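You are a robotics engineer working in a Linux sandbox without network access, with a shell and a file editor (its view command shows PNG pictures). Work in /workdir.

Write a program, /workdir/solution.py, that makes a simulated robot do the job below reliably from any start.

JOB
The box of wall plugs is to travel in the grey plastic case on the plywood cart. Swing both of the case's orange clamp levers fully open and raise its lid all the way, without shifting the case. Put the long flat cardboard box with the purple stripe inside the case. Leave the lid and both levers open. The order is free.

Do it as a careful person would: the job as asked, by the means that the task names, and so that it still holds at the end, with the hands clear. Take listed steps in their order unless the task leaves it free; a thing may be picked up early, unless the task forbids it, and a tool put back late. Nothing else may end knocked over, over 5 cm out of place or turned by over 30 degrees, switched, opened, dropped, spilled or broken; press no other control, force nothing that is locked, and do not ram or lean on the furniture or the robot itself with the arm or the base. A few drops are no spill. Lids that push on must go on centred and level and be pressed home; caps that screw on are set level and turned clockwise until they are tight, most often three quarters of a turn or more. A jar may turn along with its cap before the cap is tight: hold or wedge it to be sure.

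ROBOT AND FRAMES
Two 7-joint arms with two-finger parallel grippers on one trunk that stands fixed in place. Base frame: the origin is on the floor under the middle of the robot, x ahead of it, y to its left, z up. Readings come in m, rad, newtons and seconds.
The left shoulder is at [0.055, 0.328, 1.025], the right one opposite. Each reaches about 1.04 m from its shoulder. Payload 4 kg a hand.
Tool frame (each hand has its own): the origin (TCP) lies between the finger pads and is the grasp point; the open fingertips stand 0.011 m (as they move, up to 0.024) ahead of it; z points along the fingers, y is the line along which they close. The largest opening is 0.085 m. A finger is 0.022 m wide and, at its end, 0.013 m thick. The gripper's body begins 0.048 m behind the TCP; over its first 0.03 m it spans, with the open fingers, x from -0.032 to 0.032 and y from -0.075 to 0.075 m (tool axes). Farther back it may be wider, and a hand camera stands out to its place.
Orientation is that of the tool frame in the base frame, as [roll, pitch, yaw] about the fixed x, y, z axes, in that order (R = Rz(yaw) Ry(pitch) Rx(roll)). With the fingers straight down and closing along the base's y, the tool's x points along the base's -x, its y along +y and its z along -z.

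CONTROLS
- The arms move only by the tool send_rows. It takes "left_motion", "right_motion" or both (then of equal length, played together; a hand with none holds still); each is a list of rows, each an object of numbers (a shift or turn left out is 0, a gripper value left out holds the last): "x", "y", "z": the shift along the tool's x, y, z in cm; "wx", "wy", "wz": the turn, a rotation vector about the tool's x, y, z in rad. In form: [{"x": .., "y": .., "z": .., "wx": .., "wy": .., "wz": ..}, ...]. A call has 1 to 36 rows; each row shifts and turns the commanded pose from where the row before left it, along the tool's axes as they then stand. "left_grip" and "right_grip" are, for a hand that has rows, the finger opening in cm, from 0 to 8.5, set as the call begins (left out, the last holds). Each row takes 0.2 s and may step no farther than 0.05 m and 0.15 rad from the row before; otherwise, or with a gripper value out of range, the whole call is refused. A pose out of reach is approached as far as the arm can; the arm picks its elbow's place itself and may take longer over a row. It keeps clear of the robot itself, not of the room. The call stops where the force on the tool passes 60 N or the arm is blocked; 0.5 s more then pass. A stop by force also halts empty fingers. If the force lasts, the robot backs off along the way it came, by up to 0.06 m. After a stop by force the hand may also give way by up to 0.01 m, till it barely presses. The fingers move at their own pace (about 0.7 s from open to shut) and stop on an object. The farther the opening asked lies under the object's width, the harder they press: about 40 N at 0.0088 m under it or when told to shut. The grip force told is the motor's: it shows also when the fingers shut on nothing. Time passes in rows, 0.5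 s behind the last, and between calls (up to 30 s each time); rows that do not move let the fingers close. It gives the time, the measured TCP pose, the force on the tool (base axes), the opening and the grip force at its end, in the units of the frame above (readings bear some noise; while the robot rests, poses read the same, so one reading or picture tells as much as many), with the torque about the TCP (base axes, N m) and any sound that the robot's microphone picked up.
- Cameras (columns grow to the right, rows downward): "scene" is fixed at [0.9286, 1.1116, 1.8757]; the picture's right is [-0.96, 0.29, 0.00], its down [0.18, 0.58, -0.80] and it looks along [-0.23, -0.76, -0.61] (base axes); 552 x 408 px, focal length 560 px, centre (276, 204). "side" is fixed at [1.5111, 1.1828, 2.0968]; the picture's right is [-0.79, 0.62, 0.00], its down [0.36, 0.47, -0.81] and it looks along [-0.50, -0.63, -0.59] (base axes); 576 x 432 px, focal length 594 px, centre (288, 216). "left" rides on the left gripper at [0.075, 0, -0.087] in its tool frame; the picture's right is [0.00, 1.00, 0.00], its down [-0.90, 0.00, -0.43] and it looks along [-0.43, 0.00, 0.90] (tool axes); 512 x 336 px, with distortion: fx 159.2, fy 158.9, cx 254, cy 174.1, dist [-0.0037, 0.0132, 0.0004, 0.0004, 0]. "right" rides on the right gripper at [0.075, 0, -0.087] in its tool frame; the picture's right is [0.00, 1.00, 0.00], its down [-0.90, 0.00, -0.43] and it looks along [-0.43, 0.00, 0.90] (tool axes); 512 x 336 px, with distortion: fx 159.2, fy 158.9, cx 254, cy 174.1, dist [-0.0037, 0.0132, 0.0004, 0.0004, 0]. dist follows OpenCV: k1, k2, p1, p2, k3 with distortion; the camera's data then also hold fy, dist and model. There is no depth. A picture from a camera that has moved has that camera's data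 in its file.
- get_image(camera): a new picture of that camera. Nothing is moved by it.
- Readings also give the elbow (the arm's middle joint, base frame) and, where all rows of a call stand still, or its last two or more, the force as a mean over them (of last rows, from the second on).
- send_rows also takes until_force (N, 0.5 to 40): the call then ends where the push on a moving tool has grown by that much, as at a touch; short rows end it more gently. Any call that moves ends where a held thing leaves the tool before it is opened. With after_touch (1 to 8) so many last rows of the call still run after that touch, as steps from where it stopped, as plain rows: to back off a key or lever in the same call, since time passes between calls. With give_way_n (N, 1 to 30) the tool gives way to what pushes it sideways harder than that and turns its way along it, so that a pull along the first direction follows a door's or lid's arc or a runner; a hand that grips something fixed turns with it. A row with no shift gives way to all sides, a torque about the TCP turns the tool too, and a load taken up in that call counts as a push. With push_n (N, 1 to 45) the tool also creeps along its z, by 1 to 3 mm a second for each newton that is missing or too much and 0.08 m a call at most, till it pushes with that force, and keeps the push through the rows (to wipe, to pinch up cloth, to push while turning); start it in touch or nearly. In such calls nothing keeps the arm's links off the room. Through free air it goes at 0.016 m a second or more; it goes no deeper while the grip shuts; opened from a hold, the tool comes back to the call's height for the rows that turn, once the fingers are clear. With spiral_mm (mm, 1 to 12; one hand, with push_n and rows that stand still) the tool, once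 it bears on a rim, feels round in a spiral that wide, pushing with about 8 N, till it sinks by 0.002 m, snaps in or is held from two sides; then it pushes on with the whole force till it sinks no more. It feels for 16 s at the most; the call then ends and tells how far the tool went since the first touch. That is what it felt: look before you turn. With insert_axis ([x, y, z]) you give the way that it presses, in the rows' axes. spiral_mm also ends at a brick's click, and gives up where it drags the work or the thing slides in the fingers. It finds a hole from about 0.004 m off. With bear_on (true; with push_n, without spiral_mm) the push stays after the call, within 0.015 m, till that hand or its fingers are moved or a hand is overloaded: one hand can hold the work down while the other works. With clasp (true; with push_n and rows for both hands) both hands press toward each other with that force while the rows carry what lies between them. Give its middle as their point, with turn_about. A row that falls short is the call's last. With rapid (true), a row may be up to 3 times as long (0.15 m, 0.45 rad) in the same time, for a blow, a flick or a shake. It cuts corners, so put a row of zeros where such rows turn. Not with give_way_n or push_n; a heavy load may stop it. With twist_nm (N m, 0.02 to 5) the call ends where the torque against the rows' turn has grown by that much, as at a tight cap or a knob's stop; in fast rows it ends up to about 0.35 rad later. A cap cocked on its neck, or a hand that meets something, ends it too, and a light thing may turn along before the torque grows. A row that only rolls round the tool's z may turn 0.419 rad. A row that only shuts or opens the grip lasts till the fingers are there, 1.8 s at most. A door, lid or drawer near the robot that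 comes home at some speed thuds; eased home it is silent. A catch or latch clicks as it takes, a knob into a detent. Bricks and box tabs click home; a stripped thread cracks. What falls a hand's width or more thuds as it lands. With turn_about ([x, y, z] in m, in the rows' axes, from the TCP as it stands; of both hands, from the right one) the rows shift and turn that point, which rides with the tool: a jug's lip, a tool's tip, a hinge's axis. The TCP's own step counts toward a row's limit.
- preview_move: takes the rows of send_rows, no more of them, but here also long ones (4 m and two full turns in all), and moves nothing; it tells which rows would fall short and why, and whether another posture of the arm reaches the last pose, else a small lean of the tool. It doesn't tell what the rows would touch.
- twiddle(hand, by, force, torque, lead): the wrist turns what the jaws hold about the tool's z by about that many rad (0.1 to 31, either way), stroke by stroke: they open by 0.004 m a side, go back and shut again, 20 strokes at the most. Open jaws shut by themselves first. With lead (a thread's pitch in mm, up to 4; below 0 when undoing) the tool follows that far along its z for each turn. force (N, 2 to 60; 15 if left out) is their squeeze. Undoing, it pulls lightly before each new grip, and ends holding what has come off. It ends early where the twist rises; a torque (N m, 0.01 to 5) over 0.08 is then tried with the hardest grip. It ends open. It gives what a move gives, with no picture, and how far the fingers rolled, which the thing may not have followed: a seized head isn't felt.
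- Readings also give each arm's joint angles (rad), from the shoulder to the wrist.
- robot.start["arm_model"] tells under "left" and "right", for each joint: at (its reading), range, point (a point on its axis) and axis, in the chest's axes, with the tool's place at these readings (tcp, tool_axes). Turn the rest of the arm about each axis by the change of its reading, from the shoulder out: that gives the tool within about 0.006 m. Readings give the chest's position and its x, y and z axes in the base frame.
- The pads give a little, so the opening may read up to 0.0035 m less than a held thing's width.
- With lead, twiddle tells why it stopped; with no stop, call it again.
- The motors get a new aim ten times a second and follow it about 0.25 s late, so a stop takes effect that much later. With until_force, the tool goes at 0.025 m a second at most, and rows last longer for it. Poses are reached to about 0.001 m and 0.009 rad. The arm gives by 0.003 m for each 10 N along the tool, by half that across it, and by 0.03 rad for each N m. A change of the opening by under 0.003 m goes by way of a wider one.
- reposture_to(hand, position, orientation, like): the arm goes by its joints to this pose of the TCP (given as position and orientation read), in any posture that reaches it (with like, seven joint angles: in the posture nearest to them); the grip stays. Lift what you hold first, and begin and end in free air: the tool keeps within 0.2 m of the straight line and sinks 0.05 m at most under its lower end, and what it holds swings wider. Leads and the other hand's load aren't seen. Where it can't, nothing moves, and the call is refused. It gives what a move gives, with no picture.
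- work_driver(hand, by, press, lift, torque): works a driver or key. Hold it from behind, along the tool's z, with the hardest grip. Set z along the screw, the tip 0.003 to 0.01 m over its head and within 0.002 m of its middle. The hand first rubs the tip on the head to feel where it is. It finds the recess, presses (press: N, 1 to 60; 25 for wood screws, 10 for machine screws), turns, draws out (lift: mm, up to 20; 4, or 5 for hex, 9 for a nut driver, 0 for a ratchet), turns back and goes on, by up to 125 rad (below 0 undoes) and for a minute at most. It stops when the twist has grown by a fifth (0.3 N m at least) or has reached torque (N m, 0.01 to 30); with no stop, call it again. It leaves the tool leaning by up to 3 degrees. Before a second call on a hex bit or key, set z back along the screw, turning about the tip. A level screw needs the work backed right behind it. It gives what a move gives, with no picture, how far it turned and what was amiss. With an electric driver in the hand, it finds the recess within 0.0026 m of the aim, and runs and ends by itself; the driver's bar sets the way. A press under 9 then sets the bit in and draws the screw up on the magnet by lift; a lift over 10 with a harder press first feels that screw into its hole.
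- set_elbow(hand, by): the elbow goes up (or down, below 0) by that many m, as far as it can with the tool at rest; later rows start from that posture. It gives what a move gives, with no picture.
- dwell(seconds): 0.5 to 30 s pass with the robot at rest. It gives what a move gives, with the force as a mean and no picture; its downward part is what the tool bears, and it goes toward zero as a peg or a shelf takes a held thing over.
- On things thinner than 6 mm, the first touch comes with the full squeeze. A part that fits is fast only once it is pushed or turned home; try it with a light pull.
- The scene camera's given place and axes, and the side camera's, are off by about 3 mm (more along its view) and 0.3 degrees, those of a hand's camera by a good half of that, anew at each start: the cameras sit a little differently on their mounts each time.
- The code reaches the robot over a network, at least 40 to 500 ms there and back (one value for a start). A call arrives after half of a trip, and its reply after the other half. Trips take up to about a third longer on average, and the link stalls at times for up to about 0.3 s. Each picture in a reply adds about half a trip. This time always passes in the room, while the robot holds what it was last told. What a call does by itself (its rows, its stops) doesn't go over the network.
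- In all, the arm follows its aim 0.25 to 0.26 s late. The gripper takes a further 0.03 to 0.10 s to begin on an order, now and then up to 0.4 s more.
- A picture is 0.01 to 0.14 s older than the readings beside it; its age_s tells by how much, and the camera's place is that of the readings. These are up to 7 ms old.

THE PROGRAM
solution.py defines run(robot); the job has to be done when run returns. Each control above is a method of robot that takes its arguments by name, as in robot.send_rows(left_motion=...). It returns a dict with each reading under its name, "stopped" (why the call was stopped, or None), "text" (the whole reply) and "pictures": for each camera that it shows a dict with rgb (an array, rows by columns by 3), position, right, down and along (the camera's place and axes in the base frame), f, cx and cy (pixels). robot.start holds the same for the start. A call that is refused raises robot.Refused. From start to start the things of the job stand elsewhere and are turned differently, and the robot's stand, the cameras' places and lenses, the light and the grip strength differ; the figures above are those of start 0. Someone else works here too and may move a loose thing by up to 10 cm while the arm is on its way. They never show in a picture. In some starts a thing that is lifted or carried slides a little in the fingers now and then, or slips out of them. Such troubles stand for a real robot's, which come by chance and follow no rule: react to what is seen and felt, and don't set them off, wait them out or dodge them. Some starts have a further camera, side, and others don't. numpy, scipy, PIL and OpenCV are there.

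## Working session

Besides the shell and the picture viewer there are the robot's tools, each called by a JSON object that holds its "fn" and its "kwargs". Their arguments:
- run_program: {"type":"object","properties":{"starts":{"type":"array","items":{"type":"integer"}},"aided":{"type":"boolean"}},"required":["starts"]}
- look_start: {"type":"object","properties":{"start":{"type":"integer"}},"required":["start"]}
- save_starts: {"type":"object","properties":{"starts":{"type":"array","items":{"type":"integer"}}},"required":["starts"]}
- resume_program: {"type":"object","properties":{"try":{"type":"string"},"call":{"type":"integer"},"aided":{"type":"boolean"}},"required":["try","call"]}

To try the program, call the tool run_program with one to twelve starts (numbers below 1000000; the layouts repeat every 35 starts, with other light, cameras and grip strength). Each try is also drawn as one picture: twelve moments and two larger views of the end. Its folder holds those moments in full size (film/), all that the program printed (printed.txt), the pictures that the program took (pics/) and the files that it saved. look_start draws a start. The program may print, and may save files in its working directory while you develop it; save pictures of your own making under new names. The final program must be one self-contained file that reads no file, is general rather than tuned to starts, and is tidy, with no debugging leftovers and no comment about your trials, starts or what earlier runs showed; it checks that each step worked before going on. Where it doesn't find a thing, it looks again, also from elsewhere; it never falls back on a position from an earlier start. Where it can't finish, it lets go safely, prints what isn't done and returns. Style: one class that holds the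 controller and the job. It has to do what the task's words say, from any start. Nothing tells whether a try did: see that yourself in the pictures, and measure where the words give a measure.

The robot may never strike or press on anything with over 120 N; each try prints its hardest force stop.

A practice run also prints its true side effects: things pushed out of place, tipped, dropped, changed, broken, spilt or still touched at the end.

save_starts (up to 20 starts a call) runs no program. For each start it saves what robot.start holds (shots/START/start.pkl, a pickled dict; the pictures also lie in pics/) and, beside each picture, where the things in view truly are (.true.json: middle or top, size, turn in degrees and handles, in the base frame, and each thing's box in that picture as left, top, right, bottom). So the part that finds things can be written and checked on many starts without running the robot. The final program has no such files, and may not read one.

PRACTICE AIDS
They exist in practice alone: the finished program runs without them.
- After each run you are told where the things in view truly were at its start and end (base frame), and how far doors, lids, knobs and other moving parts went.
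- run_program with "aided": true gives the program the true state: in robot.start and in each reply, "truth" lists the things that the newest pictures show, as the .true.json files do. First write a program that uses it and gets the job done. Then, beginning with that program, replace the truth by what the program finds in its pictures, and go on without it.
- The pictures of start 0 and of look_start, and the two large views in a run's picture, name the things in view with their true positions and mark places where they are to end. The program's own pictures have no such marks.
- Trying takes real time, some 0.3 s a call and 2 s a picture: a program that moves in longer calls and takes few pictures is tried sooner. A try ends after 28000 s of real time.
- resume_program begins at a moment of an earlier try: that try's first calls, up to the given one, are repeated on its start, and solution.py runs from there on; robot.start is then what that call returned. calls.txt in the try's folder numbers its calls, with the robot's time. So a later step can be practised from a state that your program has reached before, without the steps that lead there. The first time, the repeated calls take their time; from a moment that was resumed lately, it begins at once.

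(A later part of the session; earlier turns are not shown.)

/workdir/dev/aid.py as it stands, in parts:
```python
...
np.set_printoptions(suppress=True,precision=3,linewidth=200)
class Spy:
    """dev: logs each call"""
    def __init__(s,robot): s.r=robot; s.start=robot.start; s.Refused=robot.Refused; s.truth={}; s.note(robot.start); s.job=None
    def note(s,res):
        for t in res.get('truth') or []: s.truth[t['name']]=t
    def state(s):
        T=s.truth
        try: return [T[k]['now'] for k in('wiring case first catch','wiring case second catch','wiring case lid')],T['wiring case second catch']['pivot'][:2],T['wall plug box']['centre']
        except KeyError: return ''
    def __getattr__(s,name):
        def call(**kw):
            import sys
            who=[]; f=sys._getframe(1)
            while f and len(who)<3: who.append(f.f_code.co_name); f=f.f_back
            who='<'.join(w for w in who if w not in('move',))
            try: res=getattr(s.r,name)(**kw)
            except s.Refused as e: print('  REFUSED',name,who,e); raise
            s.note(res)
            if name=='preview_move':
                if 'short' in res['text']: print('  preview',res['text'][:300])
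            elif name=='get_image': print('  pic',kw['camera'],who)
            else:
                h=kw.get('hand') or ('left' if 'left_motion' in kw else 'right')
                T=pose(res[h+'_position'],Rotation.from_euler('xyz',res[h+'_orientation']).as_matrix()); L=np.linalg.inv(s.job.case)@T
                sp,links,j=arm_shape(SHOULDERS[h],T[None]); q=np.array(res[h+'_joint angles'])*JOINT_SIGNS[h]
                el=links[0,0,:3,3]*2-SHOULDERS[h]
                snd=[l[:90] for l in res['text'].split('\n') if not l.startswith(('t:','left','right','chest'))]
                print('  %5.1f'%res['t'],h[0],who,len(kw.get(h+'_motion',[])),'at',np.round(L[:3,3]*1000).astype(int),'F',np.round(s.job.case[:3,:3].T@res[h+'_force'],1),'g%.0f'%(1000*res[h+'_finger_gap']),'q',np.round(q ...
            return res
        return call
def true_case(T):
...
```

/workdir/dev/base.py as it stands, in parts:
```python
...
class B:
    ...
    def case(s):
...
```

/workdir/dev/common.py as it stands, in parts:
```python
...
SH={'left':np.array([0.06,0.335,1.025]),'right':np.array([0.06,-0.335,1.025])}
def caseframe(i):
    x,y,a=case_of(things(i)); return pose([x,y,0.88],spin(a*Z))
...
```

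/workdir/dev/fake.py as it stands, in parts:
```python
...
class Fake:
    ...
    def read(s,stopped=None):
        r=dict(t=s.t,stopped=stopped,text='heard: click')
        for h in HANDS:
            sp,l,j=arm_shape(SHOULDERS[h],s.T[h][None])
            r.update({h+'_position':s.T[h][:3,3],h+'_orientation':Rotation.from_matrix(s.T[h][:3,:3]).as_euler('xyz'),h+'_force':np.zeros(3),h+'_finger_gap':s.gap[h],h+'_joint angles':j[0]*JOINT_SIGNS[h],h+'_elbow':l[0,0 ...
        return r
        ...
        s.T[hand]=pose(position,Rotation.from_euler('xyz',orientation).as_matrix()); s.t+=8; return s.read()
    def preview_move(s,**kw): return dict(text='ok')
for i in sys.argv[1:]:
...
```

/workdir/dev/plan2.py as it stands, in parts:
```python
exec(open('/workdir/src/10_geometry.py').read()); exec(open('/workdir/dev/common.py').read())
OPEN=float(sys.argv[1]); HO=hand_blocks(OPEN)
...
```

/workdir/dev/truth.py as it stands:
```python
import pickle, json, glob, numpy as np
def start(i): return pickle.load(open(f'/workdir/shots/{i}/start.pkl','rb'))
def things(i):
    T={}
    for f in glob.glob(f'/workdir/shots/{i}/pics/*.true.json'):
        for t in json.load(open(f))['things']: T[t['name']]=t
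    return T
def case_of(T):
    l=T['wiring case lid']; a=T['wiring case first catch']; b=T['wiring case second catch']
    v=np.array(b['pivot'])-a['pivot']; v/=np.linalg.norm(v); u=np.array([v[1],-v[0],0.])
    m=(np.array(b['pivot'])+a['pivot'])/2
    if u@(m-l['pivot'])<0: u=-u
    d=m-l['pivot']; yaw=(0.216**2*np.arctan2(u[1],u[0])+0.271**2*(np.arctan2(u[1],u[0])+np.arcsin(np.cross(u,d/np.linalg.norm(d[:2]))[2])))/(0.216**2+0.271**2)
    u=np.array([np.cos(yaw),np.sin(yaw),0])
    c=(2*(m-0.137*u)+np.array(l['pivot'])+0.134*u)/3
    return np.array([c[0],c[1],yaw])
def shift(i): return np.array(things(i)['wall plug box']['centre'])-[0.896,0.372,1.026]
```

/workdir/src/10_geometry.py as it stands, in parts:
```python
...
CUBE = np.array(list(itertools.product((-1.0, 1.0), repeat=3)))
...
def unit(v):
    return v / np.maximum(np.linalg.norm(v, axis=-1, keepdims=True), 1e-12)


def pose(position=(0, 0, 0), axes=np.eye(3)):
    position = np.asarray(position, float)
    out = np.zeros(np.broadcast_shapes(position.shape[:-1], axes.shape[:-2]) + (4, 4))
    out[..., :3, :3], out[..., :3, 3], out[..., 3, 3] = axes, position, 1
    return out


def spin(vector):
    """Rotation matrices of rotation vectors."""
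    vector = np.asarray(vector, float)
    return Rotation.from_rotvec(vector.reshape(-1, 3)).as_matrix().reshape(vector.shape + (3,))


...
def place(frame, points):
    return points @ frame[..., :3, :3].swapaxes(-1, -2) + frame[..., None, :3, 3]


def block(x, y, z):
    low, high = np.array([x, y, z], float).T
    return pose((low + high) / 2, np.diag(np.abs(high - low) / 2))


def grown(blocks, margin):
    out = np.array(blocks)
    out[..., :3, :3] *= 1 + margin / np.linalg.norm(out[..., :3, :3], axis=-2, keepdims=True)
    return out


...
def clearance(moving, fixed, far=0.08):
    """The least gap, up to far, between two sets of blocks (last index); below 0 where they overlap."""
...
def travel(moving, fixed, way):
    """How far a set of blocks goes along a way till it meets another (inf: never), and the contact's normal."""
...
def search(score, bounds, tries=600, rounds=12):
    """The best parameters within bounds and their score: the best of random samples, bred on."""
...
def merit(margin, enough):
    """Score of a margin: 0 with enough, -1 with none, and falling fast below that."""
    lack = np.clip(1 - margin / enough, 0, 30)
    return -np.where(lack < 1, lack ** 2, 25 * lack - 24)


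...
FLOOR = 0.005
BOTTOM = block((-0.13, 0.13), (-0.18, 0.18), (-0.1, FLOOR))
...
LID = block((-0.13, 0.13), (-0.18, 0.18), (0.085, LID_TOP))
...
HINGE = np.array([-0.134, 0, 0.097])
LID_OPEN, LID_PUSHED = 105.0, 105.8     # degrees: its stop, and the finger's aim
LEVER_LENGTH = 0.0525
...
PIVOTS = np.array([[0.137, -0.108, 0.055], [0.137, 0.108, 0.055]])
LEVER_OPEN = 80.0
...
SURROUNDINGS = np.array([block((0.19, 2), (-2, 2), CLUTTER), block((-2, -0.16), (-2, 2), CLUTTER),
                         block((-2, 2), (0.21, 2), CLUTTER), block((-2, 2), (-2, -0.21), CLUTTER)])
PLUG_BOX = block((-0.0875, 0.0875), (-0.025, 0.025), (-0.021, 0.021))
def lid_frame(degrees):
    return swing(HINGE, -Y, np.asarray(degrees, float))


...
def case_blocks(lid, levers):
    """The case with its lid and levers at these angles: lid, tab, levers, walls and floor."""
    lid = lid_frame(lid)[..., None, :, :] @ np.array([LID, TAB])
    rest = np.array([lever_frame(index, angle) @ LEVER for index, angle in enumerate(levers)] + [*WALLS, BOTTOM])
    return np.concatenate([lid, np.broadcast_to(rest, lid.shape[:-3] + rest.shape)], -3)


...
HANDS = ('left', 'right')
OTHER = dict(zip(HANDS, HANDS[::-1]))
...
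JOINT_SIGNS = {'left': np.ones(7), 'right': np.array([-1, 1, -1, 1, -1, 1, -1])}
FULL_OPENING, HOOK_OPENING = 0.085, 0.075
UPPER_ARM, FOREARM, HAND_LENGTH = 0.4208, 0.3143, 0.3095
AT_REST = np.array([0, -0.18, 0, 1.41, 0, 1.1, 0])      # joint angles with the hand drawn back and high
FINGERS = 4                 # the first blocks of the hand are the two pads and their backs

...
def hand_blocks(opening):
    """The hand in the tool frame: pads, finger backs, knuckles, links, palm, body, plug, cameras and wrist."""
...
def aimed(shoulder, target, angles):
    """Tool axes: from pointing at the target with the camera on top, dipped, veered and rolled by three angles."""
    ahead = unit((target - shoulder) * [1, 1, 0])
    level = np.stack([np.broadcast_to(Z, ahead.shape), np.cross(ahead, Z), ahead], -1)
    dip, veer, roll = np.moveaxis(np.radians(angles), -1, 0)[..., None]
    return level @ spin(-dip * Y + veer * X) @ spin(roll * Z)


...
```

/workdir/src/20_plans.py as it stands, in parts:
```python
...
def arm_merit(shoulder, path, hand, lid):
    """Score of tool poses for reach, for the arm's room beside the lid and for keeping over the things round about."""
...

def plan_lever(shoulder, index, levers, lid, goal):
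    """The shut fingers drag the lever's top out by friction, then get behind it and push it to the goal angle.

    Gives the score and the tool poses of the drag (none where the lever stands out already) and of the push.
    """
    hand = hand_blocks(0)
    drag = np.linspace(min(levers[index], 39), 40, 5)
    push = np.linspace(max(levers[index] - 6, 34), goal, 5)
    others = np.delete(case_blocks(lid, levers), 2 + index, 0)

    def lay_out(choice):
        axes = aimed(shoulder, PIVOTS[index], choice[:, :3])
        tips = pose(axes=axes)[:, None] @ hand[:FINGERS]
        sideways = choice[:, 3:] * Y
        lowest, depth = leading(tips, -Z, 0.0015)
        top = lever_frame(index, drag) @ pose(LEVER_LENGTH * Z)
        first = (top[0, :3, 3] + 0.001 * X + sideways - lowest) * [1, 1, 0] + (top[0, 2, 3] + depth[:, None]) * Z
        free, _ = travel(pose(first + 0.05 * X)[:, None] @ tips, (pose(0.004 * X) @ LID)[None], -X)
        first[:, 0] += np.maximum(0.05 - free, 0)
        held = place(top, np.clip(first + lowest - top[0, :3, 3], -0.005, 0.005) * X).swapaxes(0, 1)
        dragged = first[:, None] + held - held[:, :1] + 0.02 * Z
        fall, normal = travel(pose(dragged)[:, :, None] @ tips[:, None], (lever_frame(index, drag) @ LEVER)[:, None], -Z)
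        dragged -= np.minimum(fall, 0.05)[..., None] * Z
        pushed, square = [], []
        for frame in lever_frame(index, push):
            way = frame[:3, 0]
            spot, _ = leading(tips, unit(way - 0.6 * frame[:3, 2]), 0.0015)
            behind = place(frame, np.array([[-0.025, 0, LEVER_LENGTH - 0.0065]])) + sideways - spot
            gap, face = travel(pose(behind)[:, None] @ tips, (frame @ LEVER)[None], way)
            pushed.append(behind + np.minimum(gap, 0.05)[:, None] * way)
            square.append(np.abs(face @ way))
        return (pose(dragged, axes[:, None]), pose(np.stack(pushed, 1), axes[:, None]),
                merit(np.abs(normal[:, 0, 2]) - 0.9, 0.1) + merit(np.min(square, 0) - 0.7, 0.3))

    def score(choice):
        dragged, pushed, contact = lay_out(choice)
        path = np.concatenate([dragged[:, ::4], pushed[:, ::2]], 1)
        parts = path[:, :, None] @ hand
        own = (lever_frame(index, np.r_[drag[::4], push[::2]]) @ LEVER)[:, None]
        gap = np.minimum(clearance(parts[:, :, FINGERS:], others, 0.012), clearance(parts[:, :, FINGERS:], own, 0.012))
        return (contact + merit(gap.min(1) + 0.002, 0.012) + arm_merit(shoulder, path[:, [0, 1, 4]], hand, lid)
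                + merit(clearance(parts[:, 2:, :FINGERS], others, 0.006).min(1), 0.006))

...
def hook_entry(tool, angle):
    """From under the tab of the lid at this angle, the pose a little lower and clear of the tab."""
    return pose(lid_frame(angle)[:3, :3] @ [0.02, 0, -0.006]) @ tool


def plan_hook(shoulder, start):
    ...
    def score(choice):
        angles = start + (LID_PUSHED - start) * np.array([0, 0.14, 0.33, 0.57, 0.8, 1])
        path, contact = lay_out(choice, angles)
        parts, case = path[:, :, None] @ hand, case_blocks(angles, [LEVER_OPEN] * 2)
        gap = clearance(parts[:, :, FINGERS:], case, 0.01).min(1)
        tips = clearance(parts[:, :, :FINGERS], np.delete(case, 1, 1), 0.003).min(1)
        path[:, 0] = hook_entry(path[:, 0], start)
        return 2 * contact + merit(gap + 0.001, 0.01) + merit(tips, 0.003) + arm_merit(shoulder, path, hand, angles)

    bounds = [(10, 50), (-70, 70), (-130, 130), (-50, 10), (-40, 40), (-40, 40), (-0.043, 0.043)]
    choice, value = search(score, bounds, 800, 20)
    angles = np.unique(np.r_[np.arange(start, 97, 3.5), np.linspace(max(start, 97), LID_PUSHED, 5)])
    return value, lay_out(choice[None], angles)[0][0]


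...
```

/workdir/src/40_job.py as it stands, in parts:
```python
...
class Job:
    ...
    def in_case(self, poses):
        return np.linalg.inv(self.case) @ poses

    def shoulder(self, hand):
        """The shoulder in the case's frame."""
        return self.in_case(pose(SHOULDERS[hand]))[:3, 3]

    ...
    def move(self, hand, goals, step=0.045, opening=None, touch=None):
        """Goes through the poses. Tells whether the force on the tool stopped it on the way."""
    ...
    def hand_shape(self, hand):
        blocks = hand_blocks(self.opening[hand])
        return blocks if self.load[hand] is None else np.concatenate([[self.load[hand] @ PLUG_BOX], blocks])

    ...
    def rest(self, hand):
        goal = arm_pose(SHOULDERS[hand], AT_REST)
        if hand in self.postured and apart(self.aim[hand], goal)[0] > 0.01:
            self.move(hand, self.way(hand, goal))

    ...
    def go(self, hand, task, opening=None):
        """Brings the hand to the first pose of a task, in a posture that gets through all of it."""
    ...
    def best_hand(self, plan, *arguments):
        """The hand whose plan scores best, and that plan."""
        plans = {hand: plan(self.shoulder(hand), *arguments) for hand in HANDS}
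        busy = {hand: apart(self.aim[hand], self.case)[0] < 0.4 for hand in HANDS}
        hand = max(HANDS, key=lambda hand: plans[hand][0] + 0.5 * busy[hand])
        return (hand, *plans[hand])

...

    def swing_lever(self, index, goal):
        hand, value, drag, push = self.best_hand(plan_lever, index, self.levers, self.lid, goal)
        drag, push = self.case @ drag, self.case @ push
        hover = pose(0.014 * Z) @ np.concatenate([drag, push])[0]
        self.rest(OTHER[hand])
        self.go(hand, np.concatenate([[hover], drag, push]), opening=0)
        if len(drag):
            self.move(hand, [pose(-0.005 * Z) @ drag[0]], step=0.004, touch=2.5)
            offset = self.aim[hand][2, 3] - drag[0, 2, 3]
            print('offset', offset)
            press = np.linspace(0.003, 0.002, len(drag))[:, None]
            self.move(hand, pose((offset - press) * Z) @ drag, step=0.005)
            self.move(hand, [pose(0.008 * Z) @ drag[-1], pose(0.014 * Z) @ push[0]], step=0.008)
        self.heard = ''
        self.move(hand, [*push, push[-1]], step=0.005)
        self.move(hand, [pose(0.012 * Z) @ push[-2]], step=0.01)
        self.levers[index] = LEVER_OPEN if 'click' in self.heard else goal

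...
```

{"fn": "resume_program", "kwargs": {"try": "013_start32", "call": 11, "aided": true}}

```text
start 32: the program ran to its end; ended at 72 s after 24 calls; force stops 0; side effects: case elec lid is still touched; case elec lid was not taken as far as it goes; picture: runs/015_start32/film.png
truly, at the start (base frame, m): wiring case first catch middle [0.961, -0.154, 0.959], turned to 0.0 degrees (shut 0.0, open 80.0); wiring case second catch middle [0.828, 0.016, 0.959], turned to 0.0 degrees (shut 0.0, open 80.0); wiring case lid middle [0.786, -0.153, 0.978], turned to -0.0 degrees (shut 0.0, open 105.0); wall plug box middle [0.931, 0.407, 1.026], turned 175.0 degrees; cover cap bag middle [0.595, 0.38, 0.974]; hinge pack middle [0.581, 0.373, 0.921], turned -139.0 degrees; fittings carton middle [0.626, 0.322, 0.929], turned -139.0 degrees; shelf pin bag middle [0.613, 0.224, 0.901]; lid middle [0.73, 0.317, 1.08], turned -135.0 degrees; hand wipe tub middle [0.73, 0.317, 0.982], turned -135.0 degrees
truly, at the end (base frame, m): wiring case first catch middle [0.979, -0.14, 0.939], turned to 79.9 degrees (shut 0.0, open 80.0); wiring case second catch middle [0.847, 0.031, 0.939], turned to 80.0 degrees (shut 0.0, open 80.0); wiring case lid middle [0.786, -0.153, 0.978], turned to -0.0 degrees (shut 0.0, open 105.0); wall plug box middle [0.931, 0.407, 1.026], turned 175.0 degrees; sander switch middle [1.074, -0.176, 0.985], slid to 0.0 (shut 0.0, open 0.014); sander battery middle [1.116, -0.124, 1.023], turned -123.0 degrees; orbital sander middle [1.127, -0.108, 0.939], turned -123.0 degrees; sander battery release key middle [1.15, -0.072, 1.023], turned to -0.0 degrees (shut 0.0, open 12.0); wiring case middle [0.786, -0.153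, 0.922], turned 128.0 degrees; cover cap bag middle [0.595, 0.38, 0.974]; drill bit middle [1.249, -0.191, 0.945], turned 131.0 degrees; drill bit middle [1.269, -0.164, 0.953], turned 130.0 degrees; hinge pack middle [0.581, 0.373, 0.921], turned -139.0 degrees; drill bit middle [1.27, -0.207, 0.945], turned 126.0 degrees; cup hinge middle [1.184, 0.093, 0.89], turned 65.0 degrees; drill bit middle [1.29, -0.179, 0.953], turned 109.0 degrees
truly, parts that move: wiring case first catch turns from 0 (shut) to 80 (open) degrees: 0 at the start, 0 to 79.9 on the way, 79.9 at the end; wiring case second catch turns from 0 (shut) to 80 (open) degrees: 0 at the start, 0 to 80 on the way, 80 at the end; wiring case lid turns from 0 (shut) to 105 (open) degrees: -0 at the start, -0 to -0 on the way, -0 at the end; sander switch slides from 0 (shut) to 14 (open) mm: 0 at the start, 0 to 0 on the way, 0 at the end; sander battery release key turns from 0 (shut) to 12 (open) degrees: -0 at the start, -0 to -0 on the way, -0 at the end
-98.5 103.3] err [-1.1 -0.3 -0.5] rot 0.0067
   61.9 r run<<module> 3 at [ 146 -100  135] F [-0.6  0.4 -0.2] g0 q [-0.2  1.1  0.   0.4 -0.1  0.7  0. ] el [ 1 -3  3] sp13 [41.9, 80.0, -0.0] [0.828, 0.016] [0.931, 0.407, 1.026]
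        low [ 157.  -100.   110.8] err [-1.1  0.9  0.3] rot 0.0066
   63.1 r run<<module> 3 at [ 146 -102  121] F [-0.3 -0.   0.2] g0 q [-0.2  1.1 -0.   0.5 -0.1  0.7  0. ] el [ 2 -4  3] sp16 [41.9, 80.0, -0.0] [0.828, 0.016] [0.931, 0.407, 1.026]
        low [ 156.9 -101.1   96.8] err [-1.1 -0.2  0.3] rot 0.0066
   64.3 r run<<module> 3 at [ 150 -101  118] F [0.2 0.2 0.6] g0 q [-0.2  1.1 -0.   0.5 -0.1  0.7  0. ] el [ 2 -6  0] sp14 [41.9, 80.0, -0.0] [0.828, 0.016] [0.931, 0.407, 1.026]
        low [ 160.9 -100.1   93.5] err [-1.3  0.3 -0.5] rot 0.0067
   65.4 r run<<module> 3 at [ 154 -101  116] F [-0.6 -0.1 -0.4] g0 q [-0.2  1.1 -0.   0.4 -0.1  0.7  0. ] el [ 1 -4  0] sp11 [44.8, 80.0, -0.0] [0.828, 0.016] [0.931, 0.407, 1.026]
        low [ 165.3 -100.3   91.7] err [-1.1 -0.4 -0.1] rot 0.0066
   66.6 r run<<module> 3 at [ 158 -100  113] F [-0.  -1.1 -1. ] g0 q [-0.2  1.2 -0.   0.4 -0.1  0.7  0. ] el [-1 -3  3] sp8 [51.7, 80.0, -0.0] [0.828, 0.016] [0.931, 0.407, 1.026]
        low [168.7 -99.3  88.4] err [-1.1 -0.  -0.4] rot 0.0067
   67.8 r run<<module> 3 at [ 160 -100  110] F [-0.   0.1 -0.2] g0 q [-0.2  1.2 -0.   0.4 -0.1  0.8  0. ] el [ 1 -3  5] sp7 [55.6, 80.0, -0.0] [0.828, 0.016] [0.931, 0.407, 1.026]
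        low [171.4 -99.4  85.9] err [-1.9 -0.7 -0.1] rot 0.0066
   68.9 r run<<module> 3 at [164 -99 105] F [ 0.8 -0.3 -0.1] g0 q [-0.2  1.2 -0.   0.3 -0.1  0.8  0. ] el [ 0 -4  7] sp5 [64.2, 80.0, -0.0] [0.828, 0.016] [0.931, 0.407, 1.026]
        low [175.2 -98.3  81. ] err [-1.1 -0.3 -1.5] rot 0.0067
   70.1 r run<<module> 3 at [167 -98 102] F [ 0.1 -1.2 -0.4] g0 q [-0.2  1.2 -0.   0.3 -0.1  0.8  0. ] el [-1 -3  4] sp3 [79.9, 80.0, -0.0] [0.828, 0.016] [0.931, 0.407, 1.026] heard: click
        low [178.3 -97.6  77.8] err [-0.9 -0.3 -1.2] rot 0.0067
   71.3 r run<<module> 3 at [170 -98  99] F [-0.2  0.2 -0.6] g0 q [-0.2  1.2 -0.   0.3 -0.1  0.8  0. ] el [-2 -3  4] sp1 [79.9, 80.0, -0.0] [0.828, 0.016] [0.931, 0.407, 1.026]
        low [181.6 -97.1  74.4] err [-0.  -0.6 -0.6] rot 0.0067
   72.4 r run<<module> 3 at [173 -97  95] F [ 0.1 -0.5  2.2] g0 q [-0.2  1.3 -0.   0.2 -0.1  0.8  0. ] el [ 1 -3  5] sp-0 [79.9, 80.0, -0.0] [0.828, 0.016] [0.931, 0.407, 1.026]
        low [183.8 -96.3  70.9] err [-0.2 -0.7 -0. ] rot 0.0067
```

```bash
cd /workdir && sed -E 's/q \[[^]]*\] el \[[^]]*\]//; s/\[0.828.*1.026\]//; s/run<<module> //' runs/015_start32/printed.txt | paste - - | cut -c1-200 | head -40
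```

```text
   44.9 r 3 at [130 -99 140] F [-0.6  0.2 -0.2] g0  sp26 [0.0, 79.9, -0.0] 	   46.7 r 4 at [129 -99 131] F [-0.3 -0.3  1.4] g0  sp29 [0.1, 79.9, -0.0]  stopped in row 4 (right hand): the force on the 
   47.9 r 3 at [130 -99 131] F [-0.6 -1.7  3.2] g0  sp30 [1.1, 79.9, -0.0] 	        low [141.  -98.7 107. ] err [-0.6 -0.3  2.5] rot 0.008
   49.0 r 3 at [130 -99 131] F [-1.1 -0.7  5. ] g0  sp30 [1.4, 80.0, -0.0] 	        low [141.3 -98.6 107. ] err [-0.3 -0.3  4.5] rot 0.0088
   50.2 r 3 at [130 -99 131] F [-1.7  0.6  4.3] g0  sp30 [1.8, 80.0, -0.0] 	        low [141.6 -98.6 106.9] err [-0.1 -0.3  6.4] rot 0.0102
   51.4 r 3 at [135 -99 130] F [-0.7 -0.6  5. ] g0  sp27 [6.9, 80.0, -0.0] 	        low [146.5 -98.7 106.5] err [ 0.3 -0.4  6.7] rot 0.0126
   52.6 r 3 at [140 -99 129] F [ 0.  -1.4  5.8] g0  sp23 [12.1, 80.0, -0.0] 	        low [151.  -98.5 105.4] err [ 0.2 -0.1  6.4] rot 0.0135
   53.7 r 3 at [144 -99 128] F [ 1.7 -1.6  5.7] g0  sp20 [17.4, 80.0, -0.0] 	        low [155.7 -98.6 104.1] err [ 0.5 -0.2  5.7] rot 0.014
   54.9 r 3 at [148 -99 127] F [ 2.  -0.3  4.3] g0  sp16 [22.1, 80.0, -0.0] 	        low [159.7 -98.5 102.8] err [ 0.2 -0.2  5. ] rot 0.013
   56.1 r 3 at [152 -99 125] F [ 1.8 -0.5  4.5] g0  sp13 [26.8, 80.0, -0.0] 	        low [163.5 -98.7 101.1] err [-0.1 -0.3  4. ] rot 0.013
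   57.2 r 3 at [156 -99 123] F [ 0.4 -0.7  2.7] g0  sp9 [31.2, 80.0, -0.0] 	        low [167.1 -98.5  99.4] err [-0.5 -0.2  3. ] rot 0.0098
   58.4 r 3 at [160 -99 120] F [ 2.  -0.8  2.9] g0  sp6 [36.9, 80.0, -0.0] 	        low [171.  -98.5  96.5] err [-0.2 -0.2  1.4] rot 0.0081
   59.6 r 3 at [163 -99 118] F [ 1.6 -0.7  2.1] g0  sp3 [42.0, 80.0, -0.0] 	        low [174.3 -98.5  94.2] err [-0.5 -0.3  0.8] rot 0.0071
   60.8 r 3 at [162 -99 127] F [ 0.   0.  -0.6] g0  sp1 [41.9, 80.0, -0.0] 	        low [173.6 -98.5 103.3] err [-1.1 -0.3 -0.5] rot 0.0067
   61.9 r 3 at [ 146 -100  135] F [-0.6  0.4 -0.2] g0  sp13 [41.9, 80.0, -0.0] 	        low [ 157.  -100.   110.8] err [-1.1  0.9  0.3] rot 0.0066
   63.1 r 3 at [ 146 -102  121] F [-0.3 -0.   0.2] g0  sp16 [41.9, 80.0, -0.0] 	        low [ 156.9 -101.1   96.8] err [-1.1 -0.2  0.3] rot 0.0066
   64.3 r 3 at [ 150 -101  118] F [0.2 0.2 0.6] g0  sp14 [41.9, 80.0, -0.0] 	        low [ 160.9 -100.1   93.5] err [-1.3  0.3 -0.5] rot 0.0067
   65.4 r 3 at [ 154 -101  116] F [-0.6 -0.1 -0.4] g0  sp11 [44.8, 80.0, -0.0] 	        low [ 165.3 -100.3   91.7] err [-1.1 -0.4 -0.1] rot 0.0066
   66.6 r 3 at [ 158 -100  113] F [-0.  -1.1 -1. ] g0  sp8 [51.7, 80.0, -0.0] 	        low [168.7 -99.3  88.4] err [-1.1 -0.  -0.4] rot 0.0067
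   67.8 r 3 at [ 160 -100  110] F [-0.   0.1 -0.2] g0  sp7 [55.6, 80.0, -0.0] 	        low [171.4 -99.4  85.9] err [-1.9 -0.7 -0.1] rot 0.0066
   68.9 r 3 at [164 -99 105] F [ 0.8 -0.3 -0.1] g0  sp5 [64.2, 80.0, -0.0] 	        low [175.2 -98.3  81. ] err [-1.1 -0.3 -1.5] rot 0.0067
   70.1 r 3 at [167 -98 102] F [ 0.1 -1.2 -0.4] g0  sp3 [79.9, 80.0, -0.0]  heard: click	        low [178.3 -97.6  77.8] err [-0.9 -0.3 -1.2] rot 0.0067
   71.3 r 3 at [170 -98  99] F [-0.2  0.2 -0.6] g0  sp1 [79.9, 80.0, -0.0] 	        low [181.6 -97.1  74.4] err [-0.  -0.6 -0.6] rot 0.0067
   72.4 r 3 at [173 -97  95] F [ 0.1 -0.5  2.2] g0  sp-0 [79.9, 80.0, -0.0] 	        low [183.8 -96.3  70.9] err [-0.2 -0.7 -0. ] rot 0.0067
```

```bash
cd /workdir && cat > src/25_boxplans.py <<'E'


def plan_look(shoulder, points, hand, case, lid):
    """A tool pose from which the hand's camera sees the points over the fingers, steeply and from near by."""
    middle = points.mean(0)

    def lay_out(choice):
        axes = aimed(shoulder, middle, choice[:, :3])
        return pose(middle, axes) @ pose(choice[:, 3:4] * X - choice[:, 4:] * Z - CAMERA[:3, 3])

    def score(choice):
        tools = lay_out(choice)
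        eyes = tools @ CAMERA
        seen = place(np.linalg.inv(eyes), points)
        across, down = np.moveaxis(seen[..., :2] / np.maximum(seen[..., 2:], 0.01), -1, 0)
        framed = np.minimum.reduce([1.5 - np.abs(across), 1.0 + down, 0.15 - down]).min(-1)
        rays = points - eyes[:, None, :3, 3]
        free, _ = travel(grown(eyes @ pose(axes=0.001 * np.eye(3)), 0.01)[:, None, None], case[:1], rays)
        parts = tools[:, None] @ hand
        room = clearance(parts, np.concatenate([case, SURROUNDINGS]), 0.05)
        return (merit(framed, 0.1) + merit(room, 0.05) - 3 * ((free > 0) & (free < 0.9)).mean(-1) - 5 * choice[:, 4]
                - 2 * unit(rays)[..., 2].mean(-1) + arm_merit(shoulder, tools[:, None], hand, lid))

    choice, value = search(score, [(15, 100), (-70, 70), (-60, 60), (-0.08, 0.08), (0.18, 0.5)], 300, 8)
    return value, lay_out(choice[None])[0]


def grasp_on(shape, shift, pitch):
    """Tool poses in a box's frame: shifted along its top, pitched down from its x, and closing across it."""
    axes = spin(np.radians(pitch)[..., None] * Y) @ np.array([Z, -Y, X])
    return pose(shift[..., None] * X + (shape[2, 2] - GRIP_DEPTH) * Z, axes)


def rise_from(tools, height, back):
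    """Tool poses on the way up from the given ones, drawn back a little against the fingers' heading."""
    step = height * Z - back[..., None] * unit(tools[..., :3, 2] * [1, 1, 0])
    return pose(step[..., None, :] * np.array([[0], [0.5], [1]])) @ tools[..., None, :, :]


def pick_merit(shoulder, box, shape, grasps, case):
    """Score of grasps on a box where it lies, and the ways up from them."""
    hand = hand_blocks(FULL_OPENING)
    path = rise_from(box @ grasps, 0.09, np.full(len(grasps), 0.035))
    closed = clearance((grasps[:, None] @ hand_blocks(2 * shape[1, 1]))[:, 8:], shape[None], 0.01)
    room = clearance(path[:, :, None] @ hand, case, 0.015).min(1)
    return (merit(closed, 0.01) + merit(room, 0.015) - (grasps[:, 0, 3] / 0.07) ** 2
            + arm_merit(shoulder, path[:, ::2], hand, LID_OPEN)), path


def place_merit(shoulder, shape, grasps, choice, case, contents):
    """Score of places on the case's floor for the box in these grasps, and the ways up from them."""
    hand = hand_blocks(2 * shape[1, 1] + RELEASE)
    ahead = np.degrees(np.arctan2(-shoulder[1], -shoulder[0]))
    box = pose(choice[:, :1] * X + choice[:, 1:2] * Y + (FLOOR + shape[2, 2]) * Z,
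               spin(np.radians(ahead + choice[:, 2:3]) * Z))
    path = rise_from(box @ grasps, 0.11, choice[:, 3])
    boxes = path @ (np.linalg.inv(grasps) @ shape)[:, None]
    parts = path[:, :, None] @ hand
    room = np.minimum(clearance(parts, case[:-1], 0.02), clearance(boxes[:, :, None], case[:-1], 0.02)).min(1)
    lowest = np.concatenate([boxes[:, :1], parts[:, 0, :FINGERS]], 1)
    return (merit(room, 0.02) + merit(np.maximum(clearance(lowest, contents, 0.015), -0.003), 0.015)
            + arm_merit(shoulder, path[:, ::2], hand, LID_OPEN)), path


PLACES = [(-0.1, 0.1), (-0.15, 0.15), (-100, 100), (0, 0.06)]


def plan_place(shoulder, shape, grasp, case, contents):
    """The score of the best place for a box that is held in this grasp, and the way up from it."""
    turned = grasp if grasp[0, 2] > 0 else pose(axes=spin(np.pi * Z)) @ grasp

    def lay_out(choice):
        return place_merit(shoulder, shape, np.tile(turned, (len(choice), 1, 1)), choice, case, contents)

    choice, value = search(lambda choice: lay_out(choice)[0], PLACES)
    return value, lay_out(choice[None])[1][0]


def plan_carry(shoulder, box, shape, case, contents):
    """The score and the grasp with which one hand best picks the box up and puts it into the case."""
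    def score(choice):
        grasps = grasp_on(shape, *choice.T[:2])
        return (pick_merit(shoulder, box, shape, grasps, case)[0]
                + place_merit(shoulder, shape, grasps, choice[:, 2:], case, contents)[0])

    choice, value = search(score, [(-0.05, 0.05), (35, 90)] + PLACES, 800, 16)
    return value, grasp_on(shape, *choice[:2])
E
python3 - <<'E'
import re
p='/workdir/src/10_geometry.py'; s=open(p).read()
s=s.replace("FULL_OPENING, HOOK_OPENING = 0.085, 0.075\n","FULL_OPENING, HOOK_OPENING = 0.085, 0.075\nGRIP_DEPTH, RELEASE = 0.011, 0.016      # of the TCP under the box's top; how much wider the fingers open to let go\nCAMERA = pose((0.075, 0, -0.087), unit(np.array([[0, 1, 0], [-0.9, 0, -0.43], [-0.43, 0, 0.9]])).T)\n")
open(p,'w').write(s)
E
cat > dev/plan4.py <<'E'
for f in('src/10_geometry.py','src/20_plans.py','src/25_boxplans.py','dev/common.py'): exec(open('/workdir/'+f).read())
CONT=block((-0.04,0.12),(-0.025,0.17),(0,0.022))[None]; CASE=case_blocks(105,[80,80])
def boxof(i,C):
    b=things(i)['wall plug box']; return np.linalg.inv(C)@pose(b['centre'],spin(np.radians(b['yaw']-180)*Z))
def one(i):
    C=caseframe(i); S={h:place(np.linalg.inv(C),SH[h][None])[0] for h in SH}; t=time.time(); box=boxof(i,C)
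    v,g=plan_carry(S['left'],box,PLUG_BOX,CASE,CONT); pv=pick_merit(S['left'],box,PLUG_BOX,g[None],CASE)[0][0]
    v2,p=plan_place(S['left'],PLUG_BOX,g,CASE,CONT); B=p[0]@np.linalg.inv(g)
    out='%2d %4d left %.1f (pick %.1f place %.1f) s %.3f pitch %d at %s yaw %d'%(i,round(np.degrees(np.arctan2(C[1,0],C[0,0]))),v,pv,v2,g[0,3],np.degrees(np.arccos(g[0,2])),np.round(B[:2,3],2),np.degrees(np.arctan2(B[1,0],B[0,0])))
    def sc(c): return place_merit(S['right'],PLUG_BOX,grasp_on(PLUG_BOX,*c.T[:2]),c[:,2:],CASE,CONT)[0]
    c,v=search(sc,[(-0.045,-0.02),(40,85)]+PLACES)
    return out+' | right %.1f %s %.1fs'%(v,np.round(c,2),time.time()-t)
if __name__=='__main__':
    from multiprocessing import Pool
    for r in Pool().map(one,[int(a) for a in sys.argv[1:]] or range(35)): print(r)
E
nproc; OMP_NUM_THREADS=1 python3 dev/plan4.py
```

```text
2
 0  136 left -1.4 (pick -0.7 place -0.7) s -0.010 pitch 53 at [-0.02 -0.1 ] yaw -155 | right -6.0 [-0.02 65.6   0.02 -0.03  1.92  0.03] 2.4s
 1 -125 left -0.9 (pick -0.6 place -0.3) s -0.004 pitch 56 at [-0.02 -0.08] yaw 166 | right -0.0 [-0.02 84.43 -0.01 -0.08 10.41  0.05] 2.6s
 2  -41 left -11.9 (pick -1.1 place -10.9) s -0.011 pitch 44 at [-0.03 -0.03] yaw 69 | right -0.3 [ -0.03  84.43   0.02  -0.08 -50.55   0.03] 2.5s
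 3 -135 left -1.3 (pick -1.1 place -0.3) s -0.012 pitch 56 at [-0.02 -0.08] yaw 157 | right -0.0 [-0.02 85.   -0.01 -0.08  5.45  0.04] 2.2s
 4 -138 left -1.5 (pick -1.1 place -0.5) s -0.010 pitch 54 at [-0.02 -0.09] yaw -179 | right -0.0 [-0.03 78.47 -0.01 -0.09 17.13  0.02] 2.5s
 5   43 left -6.6 (pick -0.6 place -6.0) s -0.005 pitch 50 at [-0.01 -0.05] yaw -80 | right -7.4 [ -0.03  60.91   0.03   0.02 -61.94   0.06] 2.6s
 6  142 left -3.1 (pick -1.0 place -2.0) s -0.001 pitch 46 at [-0.02 -0.1 ] yaw -155 | right -6.0 [-0.02 62.96  0.01  0.02  0.05  0.03] 2.3s
 7 -144 left -2.2 (pick -1.1 place -1.1) s -0.007 pitch 50 at [-0.02 -0.08] yaw 154 | right -0.0 [-0.03 80.87 -0.   -0.08 18.48  0.04] 2.4s
 8  -41 left -15.0 (pick -2.2 place -12.6) s -0.004 pitch 38 at [ 0.01 -0.05] yaw 54 | right -6.0 [-0.02 79.    0.04 -0.06  1.61  0.02] 2.8s
 9   44 left -6.6 (pick -0.6 place -6.0) s -0.001 pitch 49 at [ 0.02 -0.06] yaw -76 | right -8.3 [ -0.02  57.58   0.     0.03 -66.07   0.02] 2.7s
10  135 left -2.3 (pick -0.6 place -1.7) s -0.003 pitch 50 at [-0.02 -0.08] yaw -165 | right -0.7 [ -0.02  56.64  -0.02  -0.1  -31.7    0.05] 2.6s
11  138 left -2.8 (pick -0.8 place -1.9) s -0.018 pitch 48 at [-0.02 -0.1 ] yaw -153 | right -6.0 [-0.03 64.88 -0.    0.02 -0.99  0.04] 2.4s
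12  -45 left -11.1 (pick -0.8 place -10.3) s -0.013 pitch 47 at [-0.03 -0.03] yaw 73 | right -0.4 [-0.04 84.07 -0.03 -0.08 80.    0.06] 2.5s
13  -51 left -10.0 (pick -0.6 place -9.3) s -0.000 pitch 50 at [-0.03 -0.04] yaw 74 | right -0.1 [ -0.04  85.     0.02  -0.08 -68.11   0.01] 2.7s
14 -139 left -1.3 (pick -1.0 place -0.3) s -0.013 pitch 56 at [-0.02 -0.08] yaw 156 | right -0.0 [-0.04 82.64 -0.01 -0.08 20.14  0.03] 2.3s
15 -135 left -1.6 (pick -1.1 place -0.6) s -0.005 pitch 53 at [-0.02 -0.09] yaw 176 | right -0.0 [-0.03 80.67 -0.01 -0.08 21.04  0.03] 2.6s
16   49 left -6.9 (pick -0.9 place -6.0) s -0.032 pitch 51 at [-0.03 -0.05] yaw -84 | right -6.4 [ -0.04  61.21   0.04  -0.   -54.56   0.  ] 2.4s
17  -47 left -11.6 (pick -0.8 place -10.7) s -0.010 pitch 46 at [-0.02 -0.04] yaw 65 | right -0.3 [ -0.04  84.71   0.02  -0.08 -55.09   0.01] 2.7s
18 -133 left -3.5 (pick -0.7 place -2.6) s -0.005 pitch 51 at [-0.03 -0.08] yaw 142 | right -0.0 [-0.02 84.64 -0.01 -0.08 15.87  0.06] 2.3s
19 -135 left -1.4 (pick -0.9 place -0.5) s -0.007 pitch 54 at [-0.02 -0.08] yaw 157 | right -0.0 [-0.03 83.8  -0.01 -0.09 27.85  0.03] 2.4s
20  139 left -2.6 (pick -0.8 place -1.8) s -0.009 pitch 48 at [-0.02 -0.09] yaw -175 | right -0.1 [ -0.03  61.16  -0.01  -0.1  -29.84   0.05] 2.2s
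21 -136 left -2.3 (pick -0.9 place -1.3) s -0.011 pitch 49 at [-0.02 -0.07] yaw 152 | right -0.0 [-0.04 76.9  -0.01 -0.08 27.26  0.01] 2.7s
22  -43 left -10.3 (pick -0.7 place -9.6) s -0.005 pitch 48 at [-0.03 -0.04] yaw 70 | right -0.6 [-0.04 80.09 -0.06 -0.06 43.06  0.04] 2.5s
23 -134 left -11.3 (pick -1.3 place -10.0) s -0.027 pitch 43 at [ 0.04 -0.01] yaw 90 | right -0.0 [-0.02 67.61 -0.   -0.08 36.19  0.02] 2.7s
24  134 left -0.7 (pick -0.6 place -0.1) s -0.005 pitch 55 at [-0.02 -0.1 ] yaw -157 | right -2.5 [ -0.04  50.54  -0.04  -0.1  -32.26   0.03] 2.3s
25  -44 left -13.1 (pick -1.1 place -12.1) s -0.014 pitch 44 at [-0.01 -0.04] yaw 59 | right -6.0 [-0.04 79.18  0.03 -0.05 -4.33  0.02] 2.8s
26  -50 left -10.6 (pick -0.6 place -10.0) s 0.001 pitch 49 at [-0.03 -0.05] yaw 65 | right -0.2 [ -0.03  82.44   0.02  -0.08 -53.99   0.04] 3.1s
27   41 left -7.7 (pick -0.7 place -7.1) s -0.005 pitch 51 at [-0.04 -0.  ] yaw -89 | right -6.9 [ -0.04  61.85   0.     0.   -57.62   0.03] 2.8s
28  -49 left -11.7 (pick -0.8 place -10.9) s -0.022 pitch 47 at [-0.   -0.04] yaw 59 | right -0.6 [ -0.04  80.79   0.02  -0.08 -51.88   0.02] 2.9s
29 -135 left -6.7 (pick -0.7 place -1.1) s -0.009 pitch 51 at [-0.02 -0.07] yaw 154 | right -0.0 [-0.03 78.57 -0.01 -0.08 28.84  0.03] 2.7s
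30   47 left -6.6 (pick -0.6 place -6.0) s -0.000 pitch 49 at [-0.   -0.06] yaw -84 | right -6.9 [ -0.03  63.19   0.04   0.02 -59.19   0.01] 2.7s
31 -136 left -6.2 (pick -1.0 place -8.9) s -0.044 pitch 49 at [0.04 0.01] yaw 91 | right -0.0 [-0.03 73.41 -0.   -0.09 33.43  0.04] 2.7s
32   38 left -7.3 (pick -1.1 place -6.2) s -0.039 pitch 51 at [-0.02 -0.05] yaw -82 | right -8.3 [ -0.04  57.01  -0.03   0.01 -64.49   0.03] 2.8s
33  128 left -2.1 (pick -0.7 place -1.4) s -0.012 pitch 51 at [-0.02 -0.1 ] yaw -154 | right -2.8 [ -0.02  47.49  -0.03  -0.1  -34.65   0.02] 2.2s
34  142 left -1.8 (pick -0.7 place -1.0) s 0.012 pitch 49 at [-0.02 -0.08] yaw -167 | right -0.8 [ -0.02  55.95  -0.02  -0.1  -26.73   0.05] 2.2s
```

```bash
cd /workdir && python3 - <<'E'
p='/workdir/src/20_plans.py'; s=open(p).read()
s=s.replace('''def plan_lever(shoulder, index, levers, lid, goal):
    """The shut fingers drag the lever's top out by friction, then get behind it and push it to the goal angle.
''','''def plan_lever(shoulder, index, levers, lid):
    """The shut fingers drag the lever's top out by friction, then get behind it and push it down.
''')
s=s.replace("push = np.linspace(max(levers[index] - 6, 34), goal, 5)","push = np.r_[np.linspace(np.clip(levers[index] - 8, 32, 60), 72, 5), 76, 80, 84]")
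s=s.replace("path = np.concatenate([dragged[:, ::4], pushed[:, ::2]], 1)","path = np.concatenate([dragged[:, ::4], pushed[:, [0, 2, 5]]], 1)")
s=s.replace("np.r_[drag[::4], push[::2]]","np.r_[drag[::4], push[[0, 2, 5]]]")
s=s.replace("merit(np.min(square, 0) - 0.7, 0.3))","merit(np.min(square[:6], 0) - 0.7, 0.3))")
s=s.replace("free, _ = travel(pose(first + 0.05 * X)[:, None] @ tips, (pose(0.004 * X) @ LID)[None], -X)","free, _ = travel(pose(first + 0.05 * X)[:, None] @ tips, (pose(0.002 * X) @ LID)[None], -X)")
s=s.replace("first = (top[0, :3, 3] + 0.001 * X + sideways - lowest)","first = (top[0, :3, 3] + sideways - lowest)")
s=s.replace("angles = np.unique(np.r_[np.arange(start, 97, 3.5), np.linspace(max(start, 97), LID_PUSHED, 5)])","angles = np.r_[np.linspace(start, 98, 29), 100, 101.5, 102.5, LID_OPEN + 2.5]")
s=s.replace("(LID_PUSHED - start)","(LID_OPEN - start)")
open(p,'w').write(s)
p='/workdir/src/10_geometry.py'; s=open(p).read()
s=s.replace("LID_OPEN, LID_PUSHED = 105.0, 105.8     # degrees: its stop, and the finger's aim","LID_OPEN = 105.0")
open(p,'w').write(s)
p='/workdir/src/40_job.py'; s=open(p).read()
a=s.index("    def swing_lever")
s=s[:a]+'''    def swing_lever(self, index):
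        hand, value, drag, push = self.best_hand(plan_lever, index, self.levers, self.lid)
        drag, push = self.case @ drag, self.case @ push
        hover = pose(0.014 * Z) @ np.concatenate([drag, push])[0]
        self.rest(OTHER[hand])
        self.go(hand, np.concatenate([[hover], drag, push[:5]]), opening=0)
        self.picture(hand)
        self.heard = ''
        if len(drag):
            self.move(hand, [pose(-0.006 * Z) @ drag[0]], step=0.004, touch=2.5)
            press = np.array([[0.008], [0.0075], [0.006], [0.004], [0.0025]])
            self.move(hand, pose(-press * Z) @ drag, step=0.005)
            self.move(hand, [pose(0.008 * Z) @ drag[-1], pose(0.014 * Z) @ push[0]], step=0.008)
        self.move(hand, push[:5], step=0.005)
        for further in push[5:]:
            if 'click' not in self.heard:
                self.move(hand, [further], step=0.002)
        self.move(hand, [pose(0.012 * Z) @ push[3]], step=0.01)
        self.levers[index] = LEVER_OPEN if 'click' in self.heard else 60

    def raise_lid(self):
        hand, value, arc = self.best_hand(plan_hook, self.lid)
        entry = hook_entry(arc[0], self.lid)
        under = pose(lid_frame(self.lid)[:3, :3] @ [0, 0, -0.006]) @ arc[0]
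        leave = hook_entry(hook_entry(arc[-3], LID_OPEN), LID_OPEN)
        self.rest(OTHER[hand])
        self.go(hand, self.case @ np.concatenate([[entry], arc]), opening=HOOK_OPENING)
        self.picture(hand)
        self.move(hand, [self.case @ under], step=0.005)
        if self.move(hand, self.case @ arc[:2], step=0.005, touch=6):
            raise RuntimeError('locked')
        self.move(hand, self.case @ arc[2:-1])
        self.move(hand, self.case @ arc[-1:], step=0.0012, touch=1.8)
        self.lid = LID_OPEN
        self.move(hand, self.case @ np.array([arc[-3], leave]), step=0.01)

    def picture(self, camera):
        return self.robot.get_image(camera=camera)['pictures'][camera]

    def look(self, points, hand=None):
        case = case_blocks(self.lid, self.levers)
        plans = {h: plan_look(self.shoulder(h), points, self.hand_shape(h), case, self.lid) for h in ([hand] if hand else HANDS)}
        hand = max(plans, key=lambda hand: plans[hand][0])
        self.rest(OTHER[hand])
        self.go(hand, self.case @ plans[hand][1][None])
        return self.picture(hand)
'''
open(p,'w').write(s)
p='/workdir/dev/aid.py'; s=open(p).read()
s=s.replace("elif name=='get_image': print('  pic',kw['camera'],who)","""elif name=='get_image':
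                import pickle
                s.n=getattr(s,'n',0)+1 if 'n' in s.__dict__ else 1
                j=s.job; pickle.dump(dict(pic=res['pictures'][kw['camera']],camera=kw['camera'],truth=dict(s.truth),who=who,readings={k:v for k,v in j.readings.items() if k!='pictures'},lid=j.lid,levers=list(j.levers),case=j.case),open('p%02d_%s.pkl'%(s.n,kw['camera']),'wb')); log('  pic',s.n,kw['camera'],who)""")
s=s.replace("print('  %5.1f'","log('  %5.1f'").replace("print('  preview'","log('  preview'")
s=s.replace("class Spy:","def log(*a):\n    with open('log.txt','a') as f: print(*a,file=f)\nclass Spy:")
s=s.replace("who='<'.join(w for w in who if w not in('move',))","who='<'.join(w for w in who if w not in('move','picture','<module>'))")
open(p,'w').write(s)
E
cat > dev/r2.py <<'E'
def run(robot):
    spy=Spy(robot); job=Job(spy); spy.job=job
    job.case=true_case(spy.truth)
    order=sorted((0,1),key=lambda k:min(np.linalg.norm(job.shoulder(h)-PIVOTS[k]) for h in HANDS))
    front=np.array([[0.145,-0.18,0.11],[0.145,0.18,0.11],[-0.05,-0.18,0.11],[-0.05,0.18,0.11]])
    job.look(front)
    for k in order: job.swing_lever(k)
    job.look(front); job.picture('scene')
    job.case=true_case(spy.truth)
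    job.raise_lid()
    job.look(place(BOTTOM,CUBE[1::2])); job.picture('scene')
    job.case=true_case(spy.truth)
    for n,t in spy.truth.items():
        p=job.in_case(pose(t['centre']))[:3,3]
        if abs(p[0])<0.13 and abs(p[1])<0.18: log(n,np.round(p,3),t.get('size'))
    b=spy.truth['wall plug box']; box=job.in_case(pose(b['centre'],spin(np.radians(b['yaw']-180)*Z)))
    job.look(place(box@PLUG_BOX,CUBE),'left')
    g=grasp_on(PLUG_BOX,np.array([-0.01]),np.array([50.]))
    path=job.case@pick_merit(job.shoulder('left'),box,PLUG_BOX,g,case_blocks(105,[80,80]))[1][0]
    job.go('left',path[::-1],opening=0.085); job.picture('left')
    job.move('left',path[::-1],step=0.01); job.picture('left')
    job.move('left',path[:1],opening=0.043)
    job.move('left',path,step=0.01); job.picture('left'); job.picture('scene')
    log(spy.truth['wall plug box'])
    job.move('left',path[::-1],step=0.01); job.move('left',path[:1],opening=0.085); job.move('left',path,step=0.01)
E
cat > dev/mk.sh <<'E'
#!/bin/bash
cd /workdir; cat src/[0-9]*.py "$@" > solution.py
E
chmod +x dev/mk.sh; dev/mk.sh dev/aid.py dev/r2.py; sed -i 's/def preview_move/def get_image(s,camera): return dict(pictures={camera:None})\n    def preview_move/' dev/fake.py; mkdir -p /tmp/fk; cd /tmp/fk && python3 /workdir/dev/fake.py 32 22 2>&1 | awk '/real/ && $4>0.02 {next} {print}' | cut -c1-150
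```

```text
===== 32
      spare 0.019 real -0.003 (pose 31 block 15 tub) of 32
      spare 0.022 real -0.003 (pose 0 block 15 tub) of 5
      spare 0.031 real 0.003 (pose 0 block 15 tub) of 6
      spare 0.012 real 0.016 (pose 10 block 0 cleartub) of 11
      spare 0.018 real 0.008 (pose 0 block 0 cleartub) of 1
      spare 0.012 real 0.008 (pose 0 block 0 cleartub) of 11
      spare 0.012 real 0.008 (pose 10 block 0 cleartub) of 11
      spare 0.018 real 0.016 (pose 0 block 0 cleartub) of 1
      spare 0.012 real 0.016 (pose 0 block 0 cleartub) of 11
cpu 17.949394464492798
===== 22
      spare -0.008 real 0.018 (pose 9 block 5 sander) of 10
      spare -0.011 real 0.018 (pose 0 block 5 sander) of 5
      spare -0.008 real 0.009 (pose 10 block 5 sander) of 11
      spare -0.010 real 0.012 (pose 0 block 5 sander) of 2
      spare 0.073 real 0.016 (pose 10 block 0 cleartub) of 11
      spare 0.083 real 0.008 (pose 0 block 0 cleartub) of 1
      spare 0.073 real 0.008 (pose 0 block 0 cleartub) of 11
      spare 0.073 real 0.008 (pose 10 block 0 cleartub) of 11
      spare 0.083 real 0.016 (pose 0 block 0 cleartub) of 1
      spare 0.073 real 0.016 (pose 0 block 0 cleartub) of 11
cpu 19.39824676513672
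```

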